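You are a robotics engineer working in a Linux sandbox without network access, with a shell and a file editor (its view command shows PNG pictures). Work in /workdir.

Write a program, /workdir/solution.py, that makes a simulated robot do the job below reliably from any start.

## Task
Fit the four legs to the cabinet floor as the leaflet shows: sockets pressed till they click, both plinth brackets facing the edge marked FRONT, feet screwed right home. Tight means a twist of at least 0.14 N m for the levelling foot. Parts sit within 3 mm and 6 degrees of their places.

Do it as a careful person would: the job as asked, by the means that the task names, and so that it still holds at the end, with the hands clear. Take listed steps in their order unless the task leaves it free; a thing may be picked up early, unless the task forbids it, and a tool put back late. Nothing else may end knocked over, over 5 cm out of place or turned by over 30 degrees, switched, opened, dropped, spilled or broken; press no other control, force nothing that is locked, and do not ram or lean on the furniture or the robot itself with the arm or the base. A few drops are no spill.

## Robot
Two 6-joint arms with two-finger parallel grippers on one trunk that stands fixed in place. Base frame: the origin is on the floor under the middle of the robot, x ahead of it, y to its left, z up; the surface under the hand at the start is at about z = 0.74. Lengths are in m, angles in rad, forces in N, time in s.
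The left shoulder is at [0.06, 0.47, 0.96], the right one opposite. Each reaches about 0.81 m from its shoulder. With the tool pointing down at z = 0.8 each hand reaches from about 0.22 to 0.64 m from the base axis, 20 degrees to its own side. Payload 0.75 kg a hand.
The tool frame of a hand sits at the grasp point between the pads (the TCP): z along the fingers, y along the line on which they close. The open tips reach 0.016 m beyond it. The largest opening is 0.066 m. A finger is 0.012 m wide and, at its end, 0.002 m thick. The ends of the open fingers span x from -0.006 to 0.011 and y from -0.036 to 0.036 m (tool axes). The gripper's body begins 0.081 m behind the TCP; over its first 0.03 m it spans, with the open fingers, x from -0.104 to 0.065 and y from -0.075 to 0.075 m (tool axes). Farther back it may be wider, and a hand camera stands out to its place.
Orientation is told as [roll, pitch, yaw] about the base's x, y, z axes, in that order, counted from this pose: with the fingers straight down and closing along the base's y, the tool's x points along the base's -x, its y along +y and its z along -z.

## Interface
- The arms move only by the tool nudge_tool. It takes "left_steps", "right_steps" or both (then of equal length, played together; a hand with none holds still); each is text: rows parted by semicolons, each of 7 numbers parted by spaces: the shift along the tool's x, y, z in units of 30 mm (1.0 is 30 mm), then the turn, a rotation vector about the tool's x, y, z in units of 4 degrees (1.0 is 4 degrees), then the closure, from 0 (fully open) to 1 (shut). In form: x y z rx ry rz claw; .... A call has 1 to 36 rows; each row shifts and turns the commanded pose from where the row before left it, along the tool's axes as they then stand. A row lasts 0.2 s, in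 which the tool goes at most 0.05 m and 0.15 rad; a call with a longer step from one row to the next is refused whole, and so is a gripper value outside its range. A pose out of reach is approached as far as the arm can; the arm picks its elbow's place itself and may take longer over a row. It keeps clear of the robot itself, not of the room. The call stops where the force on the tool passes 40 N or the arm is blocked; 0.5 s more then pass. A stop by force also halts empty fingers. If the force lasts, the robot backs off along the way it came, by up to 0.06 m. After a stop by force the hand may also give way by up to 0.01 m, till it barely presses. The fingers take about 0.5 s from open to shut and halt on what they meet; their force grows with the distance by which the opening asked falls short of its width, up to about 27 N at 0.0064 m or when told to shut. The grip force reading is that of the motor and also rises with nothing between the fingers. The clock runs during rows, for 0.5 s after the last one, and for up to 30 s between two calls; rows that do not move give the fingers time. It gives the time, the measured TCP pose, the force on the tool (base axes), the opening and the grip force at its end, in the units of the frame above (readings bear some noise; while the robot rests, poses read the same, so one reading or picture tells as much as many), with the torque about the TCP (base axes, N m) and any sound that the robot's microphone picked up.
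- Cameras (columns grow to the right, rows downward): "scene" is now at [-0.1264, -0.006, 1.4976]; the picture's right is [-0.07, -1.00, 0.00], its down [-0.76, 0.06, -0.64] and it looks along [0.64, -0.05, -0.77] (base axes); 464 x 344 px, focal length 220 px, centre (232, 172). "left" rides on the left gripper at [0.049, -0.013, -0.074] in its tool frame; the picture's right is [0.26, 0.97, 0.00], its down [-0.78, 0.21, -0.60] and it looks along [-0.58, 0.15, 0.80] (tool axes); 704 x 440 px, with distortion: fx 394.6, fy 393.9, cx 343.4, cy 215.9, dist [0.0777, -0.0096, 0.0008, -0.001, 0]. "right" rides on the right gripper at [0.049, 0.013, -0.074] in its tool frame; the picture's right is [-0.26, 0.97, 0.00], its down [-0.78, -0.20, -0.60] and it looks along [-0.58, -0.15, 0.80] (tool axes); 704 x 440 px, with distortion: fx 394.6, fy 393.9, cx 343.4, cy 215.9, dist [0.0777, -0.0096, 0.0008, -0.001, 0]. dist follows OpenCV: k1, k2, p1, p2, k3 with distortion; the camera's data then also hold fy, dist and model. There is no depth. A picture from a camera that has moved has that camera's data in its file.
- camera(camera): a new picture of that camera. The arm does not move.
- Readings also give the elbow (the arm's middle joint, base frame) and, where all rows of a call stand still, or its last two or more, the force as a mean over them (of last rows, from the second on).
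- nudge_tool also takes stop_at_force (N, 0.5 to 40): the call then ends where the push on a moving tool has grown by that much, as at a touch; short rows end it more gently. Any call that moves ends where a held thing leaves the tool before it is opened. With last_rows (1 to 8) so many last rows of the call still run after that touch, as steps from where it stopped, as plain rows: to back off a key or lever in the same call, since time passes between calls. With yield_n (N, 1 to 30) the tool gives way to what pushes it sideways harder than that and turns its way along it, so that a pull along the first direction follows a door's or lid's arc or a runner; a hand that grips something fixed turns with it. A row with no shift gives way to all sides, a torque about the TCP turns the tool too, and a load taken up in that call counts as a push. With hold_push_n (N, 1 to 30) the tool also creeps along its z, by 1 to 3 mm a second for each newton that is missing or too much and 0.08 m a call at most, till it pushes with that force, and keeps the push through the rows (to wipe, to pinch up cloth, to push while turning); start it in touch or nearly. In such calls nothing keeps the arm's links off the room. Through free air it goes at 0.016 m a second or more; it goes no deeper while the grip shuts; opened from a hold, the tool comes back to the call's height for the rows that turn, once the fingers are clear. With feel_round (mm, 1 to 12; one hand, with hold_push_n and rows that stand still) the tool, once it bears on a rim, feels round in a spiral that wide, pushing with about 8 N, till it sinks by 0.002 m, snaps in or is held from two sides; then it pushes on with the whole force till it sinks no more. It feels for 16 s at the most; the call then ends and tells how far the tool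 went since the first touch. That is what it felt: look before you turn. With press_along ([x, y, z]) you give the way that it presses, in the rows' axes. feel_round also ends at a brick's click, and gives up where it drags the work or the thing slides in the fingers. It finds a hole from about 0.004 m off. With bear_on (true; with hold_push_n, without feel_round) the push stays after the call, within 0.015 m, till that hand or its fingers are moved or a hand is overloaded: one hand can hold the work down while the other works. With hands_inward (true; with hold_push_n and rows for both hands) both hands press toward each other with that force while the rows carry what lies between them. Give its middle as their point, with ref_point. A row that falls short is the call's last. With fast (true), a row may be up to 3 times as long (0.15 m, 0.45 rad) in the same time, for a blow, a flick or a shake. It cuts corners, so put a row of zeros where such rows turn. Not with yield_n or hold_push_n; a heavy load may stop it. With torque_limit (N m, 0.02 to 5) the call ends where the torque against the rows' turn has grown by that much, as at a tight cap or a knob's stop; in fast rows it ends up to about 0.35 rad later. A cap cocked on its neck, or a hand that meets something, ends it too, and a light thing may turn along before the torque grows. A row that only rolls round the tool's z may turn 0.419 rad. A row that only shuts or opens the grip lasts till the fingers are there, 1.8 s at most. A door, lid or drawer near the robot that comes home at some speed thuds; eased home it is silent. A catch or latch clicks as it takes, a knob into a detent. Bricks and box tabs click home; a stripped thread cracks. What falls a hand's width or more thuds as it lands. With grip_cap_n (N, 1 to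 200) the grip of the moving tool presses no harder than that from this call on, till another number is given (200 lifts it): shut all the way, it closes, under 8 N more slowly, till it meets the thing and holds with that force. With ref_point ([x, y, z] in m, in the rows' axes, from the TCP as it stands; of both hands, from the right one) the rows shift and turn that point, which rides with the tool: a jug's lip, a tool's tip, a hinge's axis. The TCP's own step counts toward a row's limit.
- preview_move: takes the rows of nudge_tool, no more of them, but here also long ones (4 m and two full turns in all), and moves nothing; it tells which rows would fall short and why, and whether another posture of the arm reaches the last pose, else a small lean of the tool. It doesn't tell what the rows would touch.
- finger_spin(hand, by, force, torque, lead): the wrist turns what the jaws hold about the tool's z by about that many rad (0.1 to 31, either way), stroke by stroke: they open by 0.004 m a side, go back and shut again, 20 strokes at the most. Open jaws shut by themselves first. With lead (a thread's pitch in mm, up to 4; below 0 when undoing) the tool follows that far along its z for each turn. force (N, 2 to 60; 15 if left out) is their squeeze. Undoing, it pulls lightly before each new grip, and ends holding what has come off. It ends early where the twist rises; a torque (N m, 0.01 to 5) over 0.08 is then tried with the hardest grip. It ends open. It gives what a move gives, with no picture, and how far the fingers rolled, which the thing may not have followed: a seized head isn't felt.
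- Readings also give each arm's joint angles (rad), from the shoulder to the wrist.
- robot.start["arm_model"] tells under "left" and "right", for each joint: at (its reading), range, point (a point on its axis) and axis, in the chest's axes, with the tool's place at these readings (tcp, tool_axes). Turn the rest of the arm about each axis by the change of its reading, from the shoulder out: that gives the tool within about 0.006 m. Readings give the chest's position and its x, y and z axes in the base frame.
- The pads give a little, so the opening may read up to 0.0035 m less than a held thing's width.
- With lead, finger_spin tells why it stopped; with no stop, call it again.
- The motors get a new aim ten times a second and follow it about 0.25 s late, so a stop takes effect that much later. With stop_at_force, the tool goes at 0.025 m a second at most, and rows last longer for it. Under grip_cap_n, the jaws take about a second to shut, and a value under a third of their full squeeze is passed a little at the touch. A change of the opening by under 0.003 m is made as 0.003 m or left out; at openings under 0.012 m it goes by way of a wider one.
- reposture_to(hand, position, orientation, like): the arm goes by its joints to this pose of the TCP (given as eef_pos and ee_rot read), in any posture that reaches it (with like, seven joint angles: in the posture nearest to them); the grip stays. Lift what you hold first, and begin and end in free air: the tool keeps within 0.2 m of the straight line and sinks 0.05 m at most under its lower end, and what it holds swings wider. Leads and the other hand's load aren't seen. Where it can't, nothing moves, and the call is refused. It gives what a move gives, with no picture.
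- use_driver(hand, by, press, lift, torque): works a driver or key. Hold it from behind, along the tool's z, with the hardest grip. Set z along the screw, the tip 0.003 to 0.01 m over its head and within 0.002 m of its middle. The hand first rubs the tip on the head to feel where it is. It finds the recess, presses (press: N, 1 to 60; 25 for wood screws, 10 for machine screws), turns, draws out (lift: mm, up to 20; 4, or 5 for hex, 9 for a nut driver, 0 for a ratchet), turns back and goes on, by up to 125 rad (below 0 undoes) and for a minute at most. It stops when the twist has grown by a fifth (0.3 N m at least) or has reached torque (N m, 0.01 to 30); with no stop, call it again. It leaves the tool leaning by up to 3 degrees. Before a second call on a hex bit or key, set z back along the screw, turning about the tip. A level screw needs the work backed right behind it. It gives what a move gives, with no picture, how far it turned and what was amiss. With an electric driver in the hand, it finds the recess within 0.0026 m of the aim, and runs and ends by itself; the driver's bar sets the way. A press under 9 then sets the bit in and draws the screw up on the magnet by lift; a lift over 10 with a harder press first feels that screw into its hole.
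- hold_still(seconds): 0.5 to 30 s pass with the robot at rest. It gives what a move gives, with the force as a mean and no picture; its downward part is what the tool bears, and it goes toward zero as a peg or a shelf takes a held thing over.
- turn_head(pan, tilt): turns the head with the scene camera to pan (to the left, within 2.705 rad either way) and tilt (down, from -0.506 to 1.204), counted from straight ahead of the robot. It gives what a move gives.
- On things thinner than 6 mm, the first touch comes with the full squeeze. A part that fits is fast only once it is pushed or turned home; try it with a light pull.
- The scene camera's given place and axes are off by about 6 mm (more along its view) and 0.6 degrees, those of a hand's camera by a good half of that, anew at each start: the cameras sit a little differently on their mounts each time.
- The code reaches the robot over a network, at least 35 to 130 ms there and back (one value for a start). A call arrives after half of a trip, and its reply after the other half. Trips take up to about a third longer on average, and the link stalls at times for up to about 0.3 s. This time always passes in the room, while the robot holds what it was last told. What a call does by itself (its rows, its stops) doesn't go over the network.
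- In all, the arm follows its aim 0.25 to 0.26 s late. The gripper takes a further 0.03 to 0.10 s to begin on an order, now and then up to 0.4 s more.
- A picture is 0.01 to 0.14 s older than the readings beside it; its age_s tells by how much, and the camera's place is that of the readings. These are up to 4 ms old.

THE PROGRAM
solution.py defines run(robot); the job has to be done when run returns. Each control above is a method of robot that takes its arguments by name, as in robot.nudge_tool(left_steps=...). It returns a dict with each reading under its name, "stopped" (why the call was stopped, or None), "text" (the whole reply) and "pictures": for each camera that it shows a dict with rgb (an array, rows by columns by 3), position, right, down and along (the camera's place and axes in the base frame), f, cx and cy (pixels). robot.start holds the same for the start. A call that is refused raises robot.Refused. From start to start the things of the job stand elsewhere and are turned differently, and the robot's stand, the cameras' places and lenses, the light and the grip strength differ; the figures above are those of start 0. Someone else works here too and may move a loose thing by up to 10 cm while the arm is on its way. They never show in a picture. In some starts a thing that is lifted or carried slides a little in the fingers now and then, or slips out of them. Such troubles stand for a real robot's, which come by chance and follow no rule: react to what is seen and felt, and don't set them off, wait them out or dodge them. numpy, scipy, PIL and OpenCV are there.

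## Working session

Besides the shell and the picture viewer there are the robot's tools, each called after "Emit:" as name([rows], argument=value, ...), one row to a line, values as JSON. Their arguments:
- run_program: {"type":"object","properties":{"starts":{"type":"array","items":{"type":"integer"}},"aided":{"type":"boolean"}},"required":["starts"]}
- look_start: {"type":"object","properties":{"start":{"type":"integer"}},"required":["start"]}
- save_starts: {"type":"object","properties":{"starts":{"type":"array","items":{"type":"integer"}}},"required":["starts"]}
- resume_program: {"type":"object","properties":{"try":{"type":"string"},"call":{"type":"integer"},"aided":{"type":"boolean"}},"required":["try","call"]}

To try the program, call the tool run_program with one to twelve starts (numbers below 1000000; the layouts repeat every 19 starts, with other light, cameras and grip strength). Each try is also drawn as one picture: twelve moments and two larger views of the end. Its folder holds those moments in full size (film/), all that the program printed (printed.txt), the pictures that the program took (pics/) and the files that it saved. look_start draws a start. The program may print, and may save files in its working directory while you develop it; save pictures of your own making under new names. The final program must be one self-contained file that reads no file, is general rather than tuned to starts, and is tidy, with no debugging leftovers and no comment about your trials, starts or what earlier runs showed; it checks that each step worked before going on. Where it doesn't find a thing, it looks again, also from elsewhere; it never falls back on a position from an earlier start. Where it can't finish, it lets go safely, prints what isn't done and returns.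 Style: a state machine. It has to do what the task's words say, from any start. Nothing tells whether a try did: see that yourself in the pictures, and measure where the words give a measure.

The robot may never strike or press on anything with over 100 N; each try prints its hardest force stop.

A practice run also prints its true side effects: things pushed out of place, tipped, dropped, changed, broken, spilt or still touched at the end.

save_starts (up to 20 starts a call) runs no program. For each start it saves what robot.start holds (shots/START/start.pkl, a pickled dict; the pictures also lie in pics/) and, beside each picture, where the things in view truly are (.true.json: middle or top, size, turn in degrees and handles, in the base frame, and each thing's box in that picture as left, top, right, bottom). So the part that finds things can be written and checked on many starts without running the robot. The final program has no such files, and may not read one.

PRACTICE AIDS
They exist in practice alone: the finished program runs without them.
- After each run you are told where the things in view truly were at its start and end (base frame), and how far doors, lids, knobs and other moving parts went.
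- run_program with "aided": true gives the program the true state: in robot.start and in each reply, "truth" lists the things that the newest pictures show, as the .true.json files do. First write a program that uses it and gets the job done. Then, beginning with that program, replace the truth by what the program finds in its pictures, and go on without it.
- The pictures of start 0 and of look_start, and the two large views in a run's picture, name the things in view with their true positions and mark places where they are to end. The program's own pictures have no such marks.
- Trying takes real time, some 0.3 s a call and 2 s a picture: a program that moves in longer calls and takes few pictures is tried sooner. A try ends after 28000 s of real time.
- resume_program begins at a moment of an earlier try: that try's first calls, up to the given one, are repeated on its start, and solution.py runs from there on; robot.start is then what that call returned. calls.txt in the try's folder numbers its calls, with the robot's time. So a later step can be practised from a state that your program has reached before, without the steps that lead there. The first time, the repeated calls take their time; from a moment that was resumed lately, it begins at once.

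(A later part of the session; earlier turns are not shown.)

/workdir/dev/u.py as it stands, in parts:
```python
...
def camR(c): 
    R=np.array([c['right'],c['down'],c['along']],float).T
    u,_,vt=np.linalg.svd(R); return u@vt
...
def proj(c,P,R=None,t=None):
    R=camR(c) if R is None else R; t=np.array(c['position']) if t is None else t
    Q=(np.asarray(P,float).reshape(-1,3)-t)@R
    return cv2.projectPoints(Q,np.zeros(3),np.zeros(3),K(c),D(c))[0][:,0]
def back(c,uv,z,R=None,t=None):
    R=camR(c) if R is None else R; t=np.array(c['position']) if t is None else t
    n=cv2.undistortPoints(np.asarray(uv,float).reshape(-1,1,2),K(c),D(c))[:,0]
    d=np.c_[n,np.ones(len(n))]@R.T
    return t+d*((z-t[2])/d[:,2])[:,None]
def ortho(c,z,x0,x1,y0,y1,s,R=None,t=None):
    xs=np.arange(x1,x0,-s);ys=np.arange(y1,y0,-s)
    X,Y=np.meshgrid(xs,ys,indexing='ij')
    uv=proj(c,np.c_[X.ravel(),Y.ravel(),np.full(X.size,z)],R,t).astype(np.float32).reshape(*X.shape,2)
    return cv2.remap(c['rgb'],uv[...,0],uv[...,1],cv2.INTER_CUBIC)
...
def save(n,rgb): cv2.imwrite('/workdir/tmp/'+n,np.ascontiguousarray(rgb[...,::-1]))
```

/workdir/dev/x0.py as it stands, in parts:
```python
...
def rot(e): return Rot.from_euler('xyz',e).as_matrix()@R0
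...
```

Emit:
run_program(starts=[1,5,10], aided=true)

```text
start 1: the program ran to its end; ended at 108 s after 123 calls; force stops 0; side effects: none; picture: runs/007_start1/film.png
truly, at the start (base frame, m): cabinet floor middle [0.549, 0.004, 0.749], turned -100.0 degrees; leg tube middle [0.469, -0.301, 0.788], turned -86.0 degrees; leg tube middle [0.543, -0.296, 0.788], turned -86.0 degrees; leg tube middle [0.618, -0.291, 0.788], turned -86.0 degrees; leg tube middle [0.693, -0.286, 0.788], turned -86.0 degrees; plinth bracket middle [0.669, 0.277, 0.748], turned -74.0 degrees; plinth bracket middle [0.694, 0.387, 0.748], turned -105.0 degrees; leg socket middle [0.454, 0.256, 0.76], turned -88.0 degrees; levelling foot middle [0.474, -0.385, 0.767], turned -86.0 degrees; leg socket middle [0.403, 0.38, 0.76], turned -98.0 degrees; levelling foot middle [0.549, -0.38, 0.767], turned -86.0 degrees; leg socket middle [0.567, 0.277, 0.76], turned -96.0 degrees; levelling foot middle [0.624, -0.375, 0.767], turned -86.0 degrees; leg socket middle [0.549, 0.399, 0.76], turned -107.0 degrees; levelling foot middle [0.699, -0.37, 0.767], turned -86.0 degrees; leg rack middle [0.584, -0.336, 0.754], turned -86.0 degrees
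truly, at the end (base frame, m): cabinet floor middle [0.549, 0.004, 0.749], turned -100.0 degrees; leg tube middle [0.469, -0.301, 0.788], turned -86.0 degrees; leg tube middle [0.543, -0.296, 0.788], turned -86.0 degrees; leg tube middle [0.618, -0.291, 0.788], turned -86.0 degrees; leg tube middle [0.693, -0.286, 0.788], turned -86.0 degrees; plinth bracket middle [0.669, 0.277, 0.748], turned -74.0 degrees; plinth bracket middle [0.694, 0.387, 0.748], turned -105.0 degrees; leg socket middle [0.454, 0.256, 0.76], turned -88.0 degrees; leg socket middle [0.403, 0.38, 0.76], turned -98.0 degrees; leg socket middle [0.567, 0.277, 0.76], turned -96.0 degrees; levelling foot middle [0.624, -0.375, 0.767], turned -86.0 degrees; leg socket middle [0.549, 0.399, 0.76], turned -107.0 degrees; levelling foot middle [0.699, -0.37, 0.767], turned -86.0 degrees; leg rack middle [0.584, -0.336, 0.754], turned -86.0 degrees
] 0.066 43.5 None
raw left 0 0 0 0 0 0 0.25;0 0 0 0 0 0 0.25;0 0 0  -> [0.3581, -0.0003, 0.8897] [-0.012, -0.014, 0.002] [-2.4, 4.2, -0.8] 0.0502 46.5 None
raw left 0 0 0 0 0 0 0.5;0 0 0 0 0 0 0.5;0 0 0 0  -> [0.3584, -0.0003, 0.8897] [-0.01, -0.016, 0.002] [-2.2, 4.0, -1.5] 0.033 47.9 None
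raw left 0 0 0 0 0 0 0.75;0 0 0 0 0 0 0.75;0 0 0  -> [0.3594, -0.002, 0.8896] [-0.019, -0.021, 0.002] [1.1, -1.8, 1.6] 0.0158 49.4 None
raw left 0 0 0 0 0 0 1;0 0 0 0 0 0 1;0 0 0 0 0 0  -> [0.3589, -0.0022, 0.8894] [-0.021, -0.017, 0.003] [-0.6, -0.3, 0.9] 0.0 50.9 None
raw left 0 0 0 0 0 0 0;0 0 0 0 0 0 0;0 0 0 0 0 0  -> [0.3586, -0.0017, 0.8891] [-0.019, -0.017, 0.002] [1.6, -0.9, 1.0] 0.0657 52.5 None
go left [0.3  0.4  1.05] -> [0.3042, 0.3977, 1.0486] [-0.012, 0.004, 0.002] [1.5, -1.2, 0.6] 0.0657 56.2 None
raw right 0.4 0 0 0 0 0 0;0 0 0 0 0 0 0 -> [0.3527, -0.1395, 0.8335] [-0.004, -0.01, 0.0] [2.5, 3.5, -1.9] 0.066 91.0 None
raw right -0.4 0 0 0 0 0 0;0 0 0 0 0 0 0 -> [0.359, -0.1399, 0.8381] [0.0, -0.014, -0.006] [-2.3, -2.3, -0.1] 0.066 92.0 None
raw right 0 0.4 0 0 0 0 0;0 0 0 0 0 0 0 -> [0.3611, -0.1288, 0.8403] [0.0, -0.014, -0.002] [-2.7, -3.1, 0.0] 0.066 93.3 None
raw right 0 -0.4 0 0 0 0 0;0 0 0 0 0 0 0 -> [0.3599, -0.1369, 0.8334] [-0.007, -0.005, -0.005] [2.4, 2.7, -1.5] 0.066 94.4 None
raw right 0 0 0.5 0 0 0 0;0 0 0 0 0 0 0 -> [0.3624, -0.134, 0.8309] [0.012, -0.021, -0.005] [0.1, 0.6, 1.2] 0.066 95.5 None
raw right 0 0 -0.5 0 0 0 0;0 0 0 0 0 0 0 -> [0.3584, -0.1387, 0.8312] [-0.011, -0.002, -0.006] [1.7, 1.0, -1.8] 0.066 96.5 None
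raw right 0 0 0 0 0 2 0;0 0 0 0 0 0 0 -> [0.3586, -0.1385, 0.8317] [-0.01, -0.005, -0.138] [0.5, 0.5, -1.4] 0.066 97.6 None
raw right 0 0 0 0 0 -2 0;0 0 0 0 0 0 0 -> [0.3591, -0.139, 0.8319] [-0.013, -0.005, -0.014] [0.9, 0.3, -1.4] 0.066 98.7 None
raw right 0 0 0 0 0 0 0.25;0 0 0 0 0 0 0.25;0 0 0  -> [0.3596, -0.002, 0.8902] [0.009, -0.009, 0.01] [-3.3, -6.0, -1.1] 0.0502 101.9 None
raw right 0 0 0 0 0 0 0.5;0 0 0 0 0 0 0.5;0 0 0 0  -> [0.3597, -0.0022, 0.8902] [0.007, -0.009, 0.01] [-2.4, -4.7, -0.3] 0.033 103.4 None
raw right 0 0 0 0 0 0 0.75;0 0 0 0 0 0 0.75;0 0 0  -> [0.3593, -0.0017, 0.8902] [0.009, -0.007, 0.01] [-2.6, -3.1, -0.4] 0.0172 104.9 None
raw right 0 0 0 0 0 0 1;0 0 0 0 0 0 1;0 0 0 0 0 0  -> [0.3604, -0.0008, 0.8902] [0.015, -0.012, 0.01] [0.5, 0.2, 0.4] 0.0 106.3 None
raw right 0 0 0 0 0 0 0;0 0 0 0 0 0 0;0 0 0 0 0 0  -> [0.3593, -0.0022, 0.8901] [0.006, -0.005, 0.011] [-2.9, -6.1, -0.5] 0.066 108.0 None

start 5: the program ran to its end; ended at 105 s after 123 calls; force stops 0; side effects: none; picture: runs/007_start5/film.png
truly, at the start (base frame, m): cabinet floor middle [0.545, -0.039, 0.749], turned -87.0 degrees; leg tube middle [0.405, -0.304, 0.788], turned -92.0 degrees; leg tube middle [0.48, -0.307, 0.788], turned -92.0 degrees; leg tube middle [0.555, -0.31, 0.788], turned -92.0 degrees; leg tube middle [0.63, -0.313, 0.788], turned -92.0 degrees; plinth bracket middle [0.612, 0.207, 0.748], turned -49.0 degrees; plinth bracket middle [0.666, 0.305, 0.748], turned -119.0 degrees; leg socket middle [0.36, 0.201, 0.76], turned -86.0 degrees; levelling foot middle [0.401, -0.388, 0.767], turned -92.0 degrees; leg socket middle [0.348, 0.324, 0.76], turned -99.0 degrees; levelling foot middle [0.476, -0.391, 0.767], turned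 -92.0 degrees; leg socket middle [0.523, 0.213, 0.76], turned -89.0 degrees; levelling foot middle [0.551, -0.394, 0.767], turned -92.0 degrees; leg socket middle [0.484, 0.336, 0.76], turned -85.0 degrees; levelling foot middle [0.626, -0.397, 0.767], turned -92.0 degrees; leg rack middle [0.516, -0.35, 0.754], turned -92.0 degrees
truly, at the end (base frame, m): cabinet floor middle [0.545, -0.039, 0.749], turned -87.0 degrees; leg tube middle [0.405, -0.304, 0.788], turned -92.0 degrees; leg tube middle [0.48, -0.307, 0.788], turned -92.0 degrees; leg tube middle [0.555, -0.31, 0.788], turned -92.0 degrees; leg tube middle [0.63, -0.313, 0.788], turned -92.0 degrees; plinth bracket middle [0.612, 0.207, 0.748], turned -49.0 degrees; plinth bracket middle [0.666, 0.305, 0.748], turned -119.0 degrees; leg socket middle [0.36, 0.201, 0.76], turned -86.0 degrees; levelling foot middle [0.401, -0.388, 0.767], turned -92.0 degrees; leg socket middle [0.348, 0.324, 0.76], turned -99.0 degrees; leg socket middle [0.523, 0.213, 0.76], turned -89.0 degrees; leg socket middle [0.484, 0.336, 0.76], turned -85.0 degrees; levelling foot middle [0.626, -0.397, 0.767], turned -92.0 degrees; leg rack middle [0.516, -0.35, 0.754], turned -92.0 degrees
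.1, 0.8, -1.0] 0.0659 42.0 None
raw left 0 0 0 0 0 0 0.25;0 0 0 0 0 0 0.25;0 0 0  -> [0.362, -0.0021, 0.8891] [-0.002, -0.016, 0.0] [-3.8, 5.7, 0.9] 0.05 45.0 None
raw left 0 0 0 0 0 0 0.5;0 0 0 0 0 0 0.5;0 0 0 0  -> [0.3622, -0.0026, 0.8891] [-0.004, -0.018, 0.0] [-0.7, 2.1, 0.6] 0.0331 46.2 None
raw left 0 0 0 0 0 0 0.75;0 0 0 0 0 0 0.75;0 0 0  -> [0.3625, -0.0031, 0.8888] [-0.007, -0.017, 0.0] [0.0, 0.7, 0.4] 0.0169 47.6 None
raw left 0 0 0 0 0 0 1;0 0 0 0 0 0 1;0 0 0 0 0 0  -> [0.3628, -0.0037, 0.8884] [-0.01, -0.019, 0.0] [1.4, -1.9, 0.8] 0.0 49.1 None
raw left 0 0 0 0 0 0 0;0 0 0 0 0 0 0;0 0 0 0 0 0  -> [0.3625, -0.0031, 0.8883] [-0.007, -0.017, 0.0] [0.4, 0.9, 0.8] 0.0655 50.7 None
go left [0.3  0.4  1.05] -> [0.3001, 0.4013, 1.0495] [-0.015, -0.009, 0.007] [1.7, -0.7, 0.7] 0.0655 54.4 None
raw right 0.4 0 0 0 0 0 0;0 0 0 0 0 0 0 -> [0.3516, -0.1393, 0.8325] [-0.007, -0.007, -0.002] [3.0, 2.1, -1.0] 0.0659 88.5 None
raw right -0.4 0 0 0 0 0 0;0 0 0 0 0 0 0 -> [0.3596, -0.1365, 0.8394] [0.002, -0.016, -0.002] [-1.8, -2.1, 0.7] 0.0659 89.6 None
raw right 0 0.4 0 0 0 0 0;0 0 0 0 0 0 0 -> [0.3626, -0.1281, 0.8399] [0.002, -0.016, -0.003] [-2.9, -3.9, 0.4] 0.0659 90.6 None
raw right 0 -0.4 0 0 0 0 0;0 0 0 0 0 0 0 -> [0.36, -0.1352, 0.8327] [-0.007, -0.007, -0.002] [2.2, 2.6, -1.3] 0.0659 91.7 None
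raw right 0 0 0.5 0 0 0 0;0 0 0 0 0 0 0 -> [0.3622, -0.1325, 0.8291] [0.01, -0.023, -0.001] [-0.2, 0.7, 1.4] 0.0659 92.7 None
raw right 0 0 -0.5 0 0 0 0;0 0 0 0 0 0 0 -> [0.3583, -0.1374, 0.8296] [-0.014, -0.002, -0.002] [0.8, 1.5, -1.5] 0.0659 93.8 None
raw right 0 0 0 0 0 2 0;0 0 0 0 0 0 0 -> [0.358, -0.1382, 0.8302] [-0.017, 0.0, -0.134] [0.7, 0.4, -1.2] 0.0659 94.8 None
raw right 0 0 0 0 0 -2 0;0 0 0 0 0 0 0 -> [0.3584, -0.1379, 0.8305] [-0.016, 0.0, -0.009] [1.1, 1.6, -2.2] 0.0659 95.9 None
raw right 0 0 0 0 0 0 0.25;0 0 0 0 0 0 0.25;0 0 0  -> [0.3648, 0.0001, 0.8907] [0.016, -0.017, 0.005] [-0.2, 1.0, -0.4] 0.05 98.9 None
raw right 0 0 0 0 0 0 0.5;0 0 0 0 0 0 0.5;0 0 0 0  -> [0.3647, 0.0007, 0.8909] [0.014, -0.014, 0.005] [-0.1, 0.0, 1.0] 0.0331 100.3 None
raw right 0 0 0 0 0 0 0.75;0 0 0 0 0 0 0.75;0 0 0  -> [0.3649, 0.001, 0.8907] [0.016, -0.014, 0.005] [0.1, -0.1, 0.1] 0.016 101.8 None
raw right 0 0 0 0 0 0 1;0 0 0 0 0 0 1;0 0 0 0 0 0  -> [0.3648, 0.0011, 0.8905] [0.016, -0.016, 0.005] [0.4, 0.2, -0.7] 0.0 103.3 None
raw right 0 0 0 0 0 0 0;0 0 0 0 0 0 0;0 0 0 0 0 0  -> [0.3641, 0.0005, 0.8895] [0.012, -0.012, 0.005] [-0.9, 0.5, 0.0] 0.0659 104.9 None

start 10: the program ran to its end; ended at 113 s after 123 calls; force stops 0; side effects: none; picture: runs/007_start10/film.png
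truly, at the start (base frame, m): cabinet floor middle [0.56, -0.017, 0.749], turned -81.0 degrees; leg tube middle [0.461, -0.318, 0.788], turned -94.0 degrees; leg tube middle [0.536, -0.323, 0.788], turned -94.0 degrees; leg tube middle [0.61, -0.328, 0.788], turned -94.0 degrees; leg tube middle [0.685, -0.333, 0.788], turned -94.0 degrees; plinth bracket middle [0.69, 0.247, 0.748], turned -66.0 degrees; plinth bracket middle [0.753, 0.352, 0.748], turned -102.0 degrees; leg socket middle [0.44, 0.259, 0.76], turned -99.0 degrees; levelling foot middle [0.455, -0.402, 0.767], turned -94.0 degrees; leg socket middle [0.45, 0.349, 0.76], turned -98.0 degrees; levelling foot middle [0.53, -0.407, 0.767], turned -94.0 degrees; leg socket middle [0.556, 0.236, 0.76], turned -93.0 degrees; levelling foot middle [0.605, -0.412, 0.767], turned -94.0 degrees; leg socket middle [0.556, 0.392, 0.76], turned -90.0 degrees; levelling foot middle [0.68, -0.417, 0.767], turned -94.0 degrees; leg rack middle [0.57, -0.368, 0.754], turned -94.0 degrees
truly, at the end (base frame, m): cabinet floor middle [0.56, -0.017, 0.749], turned -81.0 degrees; leg tube middle [0.461, -0.318, 0.788], turned -94.0 degrees; leg tube middle [0.536, -0.323, 0.788], turned -94.0 degrees; leg tube middle [0.61, -0.328, 0.788], turned -94.0 degrees; leg tube middle [0.685, -0.333, 0.788], turned -94.0 degrees; plinth bracket middle [0.69, 0.247, 0.748], turned -66.0 degrees; plinth bracket middle [0.753, 0.352, 0.748], turned -102.0 degrees; leg socket middle [0.44, 0.259, 0.76], turned -99.0 degrees; leg socket middle [0.45, 0.349, 0.76], turned -98.0 degrees; levelling foot middle [0.53, -0.407, 0.767], turned -94.0 degrees; leg socket middle [0.556, 0.236, 0.76], turned -93.0 degrees; levelling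 foot middle [0.605, -0.412, 0.767], turned -94.0 degrees; leg socket middle [0.556, 0.392, 0.76], turned -90.0 degrees; levelling foot middle [0.68, -0.417, 0.767], turned -94.0 degrees; leg rack middle [0.57, -0.368, 0.754], turned -94.0 degrees
8 None
raw left 0 0 0 0 0 0 0.25;0 0 0 0 0 0 0.25;0 0 0  -> [0.3624, -0.0012, 0.8866] [-0.009, -0.014, 0.004] [-2.0, 3.0, -0.7] 0.0501 48.9 None
raw left 0 0 0 0 0 0 0.5;0 0 0 0 0 0 0.5;0 0 0 0  -> [0.3623, -0.0014, 0.8866] [-0.009, -0.014, 0.004] [-2.4, 3.1, -0.2] 0.033 50.4 None
raw left 0 0 0 0 0 0 0.75;0 0 0 0 0 0 0.75;0 0 0  -> [0.3626, -0.0022, 0.8851] [-0.014, -0.016, 0.004] [0.8, -2.1, -0.2] 0.016 52.0 None
raw left 0 0 0 0 0 0 1;0 0 0 0 0 0 1;0 0 0 0 0 0  -> [0.3622, -0.0012, 0.8862] [-0.007, -0.012, 0.003] [-3.8, 4.3, -0.9] 0.0 53.3 None
raw left 0 0 0 0 0 0 0;0 0 0 0 0 0 0;0 0 0 0 0 0  -> [0.3623, -0.0014, 0.8859] [-0.009, -0.012, 0.003] [1.6, -3.1, 0.5] 0.0657 55.9 None
go left [0.3  0.4  1.05] -> [0.2984, 0.3991, 1.0487] [-0.021, -0.005, 0.003] [1.7, -1.8, 0.6] 0.0657 59.6 None
raw right 0.4 0 0 0 0 0 0;0 0 0 0 0 0 0 -> [0.3513, -0.1387, 0.8318] [-0.007, 0.003, 0.0] [1.9, 2.7, -1.4] 0.066 95.4 None
raw right -0.4 0 0 0 0 0 0;0 0 0 0 0 0 0 -> [0.3597, -0.1386, 0.8381] [0.002, -0.003, -0.004] [-2.2, -1.5, 0.4] 0.066 96.6 None
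raw right 0 0.4 0 0 0 0 0;0 0 0 0 0 0 0 -> [0.3632, -0.1288, 0.8392] [0.004, -0.005, -0.002] [-2.0, -2.9, 0.6] 0.066 97.8 None
raw right 0 -0.4 0 0 0 0 0;0 0 0 0 0 0 0 -> [0.3608, -0.1372, 0.832] [-0.007, 0.001, -0.003] [2.7, 1.9, -1.1] 0.066 98.9 None
raw right 0 0 0.5 0 0 0 0;0 0 0 0 0 0 0 -> [0.3632, -0.1347, 0.8285] [0.012, -0.014, -0.004] [0.5, 0.3, 1.3] 0.066 100.0 None
raw right 0 0 -0.5 0 0 0 0;0 0 0 0 0 0 0 -> [0.3584, -0.1399, 0.8294] [-0.014, 0.009, -0.003] [-0.2, 0.6, -1.2] 0.066 101.2 None
raw right 0 0 0 0 0 2 0;0 0 0 0 0 0 0 -> [0.3584, -0.1398, 0.8297] [-0.014, 0.007, -0.131] [1.4, 0.5, -2.1] 0.066 102.4 None
raw right 0 0 0 0 0 -2 0;0 0 0 0 0 0 0 -> [0.3596, -0.1384, 0.8307] [-0.005, 0.004, -0.005] [1.6, 2.3, -2.1] 0.066 103.5 None
raw right 0 0 0 0 0 0 0.25;0 0 0 0 0 0 0.25;0 0 0  -> [0.3624, -0.0013, 0.8887] [0.007, -0.012, 0.004] [-1.2, -1.4, -0.7] 0.0501 106.7 None
raw right 0 0 0 0 0 0 0.5;0 0 0 0 0 0 0.5;0 0 0 0  -> [0.3634, 0.0001, 0.8882] [0.011, -0.016, 0.004] [1.9, 1.0, -0.2] 0.033 108.3 None
raw right 0 0 0 0 0 0 0.75;0 0 0 0 0 0 0.75;0 0 0  -> [0.363, -0.0005, 0.8881] [0.007, -0.012, 0.004] [-1.0, -1.0, 0.3] 0.017 109.8 None
raw right 0 0 0 0 0 0 1;0 0 0 0 0 0 1;0 0 0 0 0 0  -> [0.3622, -0.0015, 0.8879] [0.004, -0.011, 0.004] [-2.1, -3.8, -0.4] 0.0 111.4 None
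raw right 0 0 0 0 0 0 0;0 0 0 0 0 0 0;0 0 0 0 0 0  -> [0.3623, -0.0013, 0.8879] [0.004, -0.011, 0.004] [-3.0, -4.0, 0.6] 0.066 113.2 None
```

```bash
cd /workdir; head -3 runs/007_start1/printed.txt; cat > tmp/a.py <<'EOF'
import sys; sys.path.insert(0,'dev')
from u import *
L=pickle.load(open('runs/005_start0/log.pkl','rb'))
c=L[1]['pic']
# board corners by hand are not needed: rectify with the read pose
im=ortho(c,0.758,0.33,0.68,-0.27,0.16,0.0005)
save('m.png',im)
print(c['position'],c['right'],c['down'],c['along'])
from scipy import ndimage as ni
g=c['rgb'].min(2).astype(float)
bg=cv2.morphologyEx(g,cv2.MORPH_CLOSE,np.ones((25,25)))
m=(g<0.5*bg)&(bg>150)
lab,n=ni.label(m)
for i in range(1,n+1):
    a=(lab==i).sum()
    if 20<a<250:
        y,x=ni.center_of_mass(lab==i); p=back(c,[x,y],0.758)[0]
        th=np.radians(3);d=p[:2]-[0.504,-0.067]
        print(a,round(x,1),round(y,1),np.array([[np.cos(th),np.sin(th)],[-np.sin(th),np.cos(th)]])@d)
EOF
python3 tmp/a.py
```

```text
every row is in reach
go right [ 0.3  -0.4   1.05] -> [0.3023, -0.4014, 1.0494] [0.009, -0.002, -0.007] [2.4, 0.7, 1.7] 0.066 2.4 None
raw left 0.4 0 0 0 0 0 0;0 0 0 0 0 0 0 -> [0.3484, 0.1375, 0.8331] [0.003, -0.002, 0.004] [2.9, -2.2, -1.4] 0.066 36.0 None
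[0.3449 0.031  1.0504] [-0.0155  0.9989  0.0439] [ 0.8925 -0.0058  0.451 ] [ 0.4508  0.0461 -0.8915]
115 42.1 50.1 [-0.1357 -0.0743]
182 379.5 63.9 [-0.1219  0.1429]
192 332.9 67.5 [-0.1209  0.1106]
148 187.1 74.5 [-0.1196  0.0114]
72 116.0 76.9 [-0.119  -0.0349]
36 247.7 98.8 [-0.1024  0.0493]
136 380.0 138.0 [-0.0698  0.1437]
139 337.7 141.7 [-0.0686  0.1116]
40 3.5 231.7 [-0.0073 -0.1501]
79 381.3 265.2 [0.0459 0.1455]
79 346.0 268.6 [0.0474 0.1139]
62 381.9 309.4 [0.0959 0.1463]
64 348.7 312.7 [0.0976 0.1148]
57 86.3 343.3 [ 0.1117 -0.1268]
98 246.3 421.1 [0.2359 0.0003]
30 397.5 403.0 [0.2243 0.1636]
144 452.2 424.6 [0.2633 0.2255]
83 399.6 420.7 [0.2525 0.1664]
28 388.6 425.6 [0.2594 0.1544]
58 389.3 434.6 [0.2743 0.1553]
28 643.2 435.8 [0.293  0.4421]
22 443.2 433.5 [0.2775 0.2164]
27 441.2 437.1 [0.2834 0.2145]
```

View /workdir/tmp/m.png

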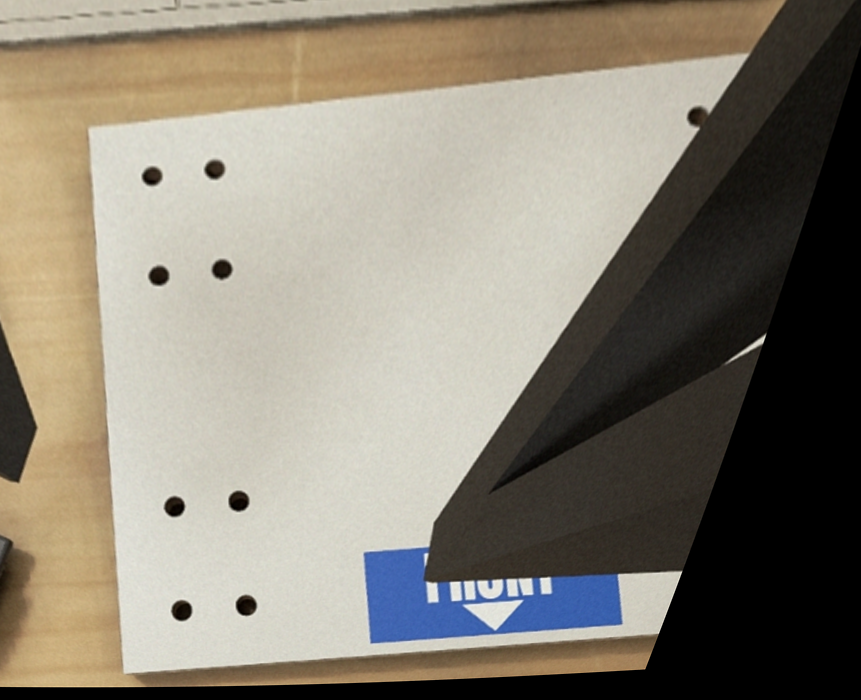

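```bash
cd /workdir; cat > tmp/a.py <<'EOF'
import sys; sys.path.insert(0,'dev')
from u import *
from x0 import rot
L=pickle.load(open('runs/007_start10/log.pkl','rb'))
ims=[]
for h in ('left','right'):
    S=[l for l in L if l['h']==h][-5:]
    for l in (S[4],S[1],S[3]):
        c=l['pic']; r=l['r']
        R=rot(r[h+'_ee_rot']);p=np.array(r[h+'_eef_pos'])
        print(h,R.T@(c['position']-p),(R.T@camR(c)).T.ravel())
        im=(255*(c['rgb']/255.)**0.55).astype(np.uint8).copy()
        o=r[h+'_opening']/2
        for s in (1,-1):
            P=np.array([[-0.025,s*o,-0.05],[-0.006,s*o,0.016],[0.006,s*o,0.016],[0.02,s*o,-0.035]])
            uv=proj(c,P@R.T+p)
            cv2.polylines(im,[uv.astype(np.int32)],False,(255,0,0),1)
        ims.append(cv2.resize(im,None,fx=0.8,fy=0.8))
save('m.png',np.vstack([np.hstack(ims[:3]),np.hstack(ims[3:])]))
EOF
python3 tmp/a.py
```

```text
left [ 0.0494 -0.0124 -0.0735] [ 0.2547  0.967  -0.0004 -0.7743  0.2037 -0.5991 -0.5793  0.1529  0.8007]
left [ 0.0491 -0.012  -0.0735] [ 0.2536  0.9673 -0.0014 -0.7756  0.2025 -0.5979 -0.578   0.1527  0.8016]
left [ 0.0494 -0.0124 -0.0735] [ 0.2547  0.967   0.0001 -0.7747  0.2041 -0.5985 -0.5788  0.1523  0.8011]
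right [ 0.0486  0.0142 -0.0743] [-0.2582  0.9661 -0.0016 -0.7746 -0.208  -0.5972 -0.5773 -0.153   0.8021]
right [ 0.0491  0.014  -0.0742] [-0.2582  0.9661 -0.001  -0.7749 -0.2077 -0.597  -0.5769 -0.1533  0.8023]
right [ 0.0486  0.0142 -0.0743] [-0.2582  0.9661 -0.0006 -0.7749 -0.2075 -0.597  -0.5769 -0.1537  0.8022]
```

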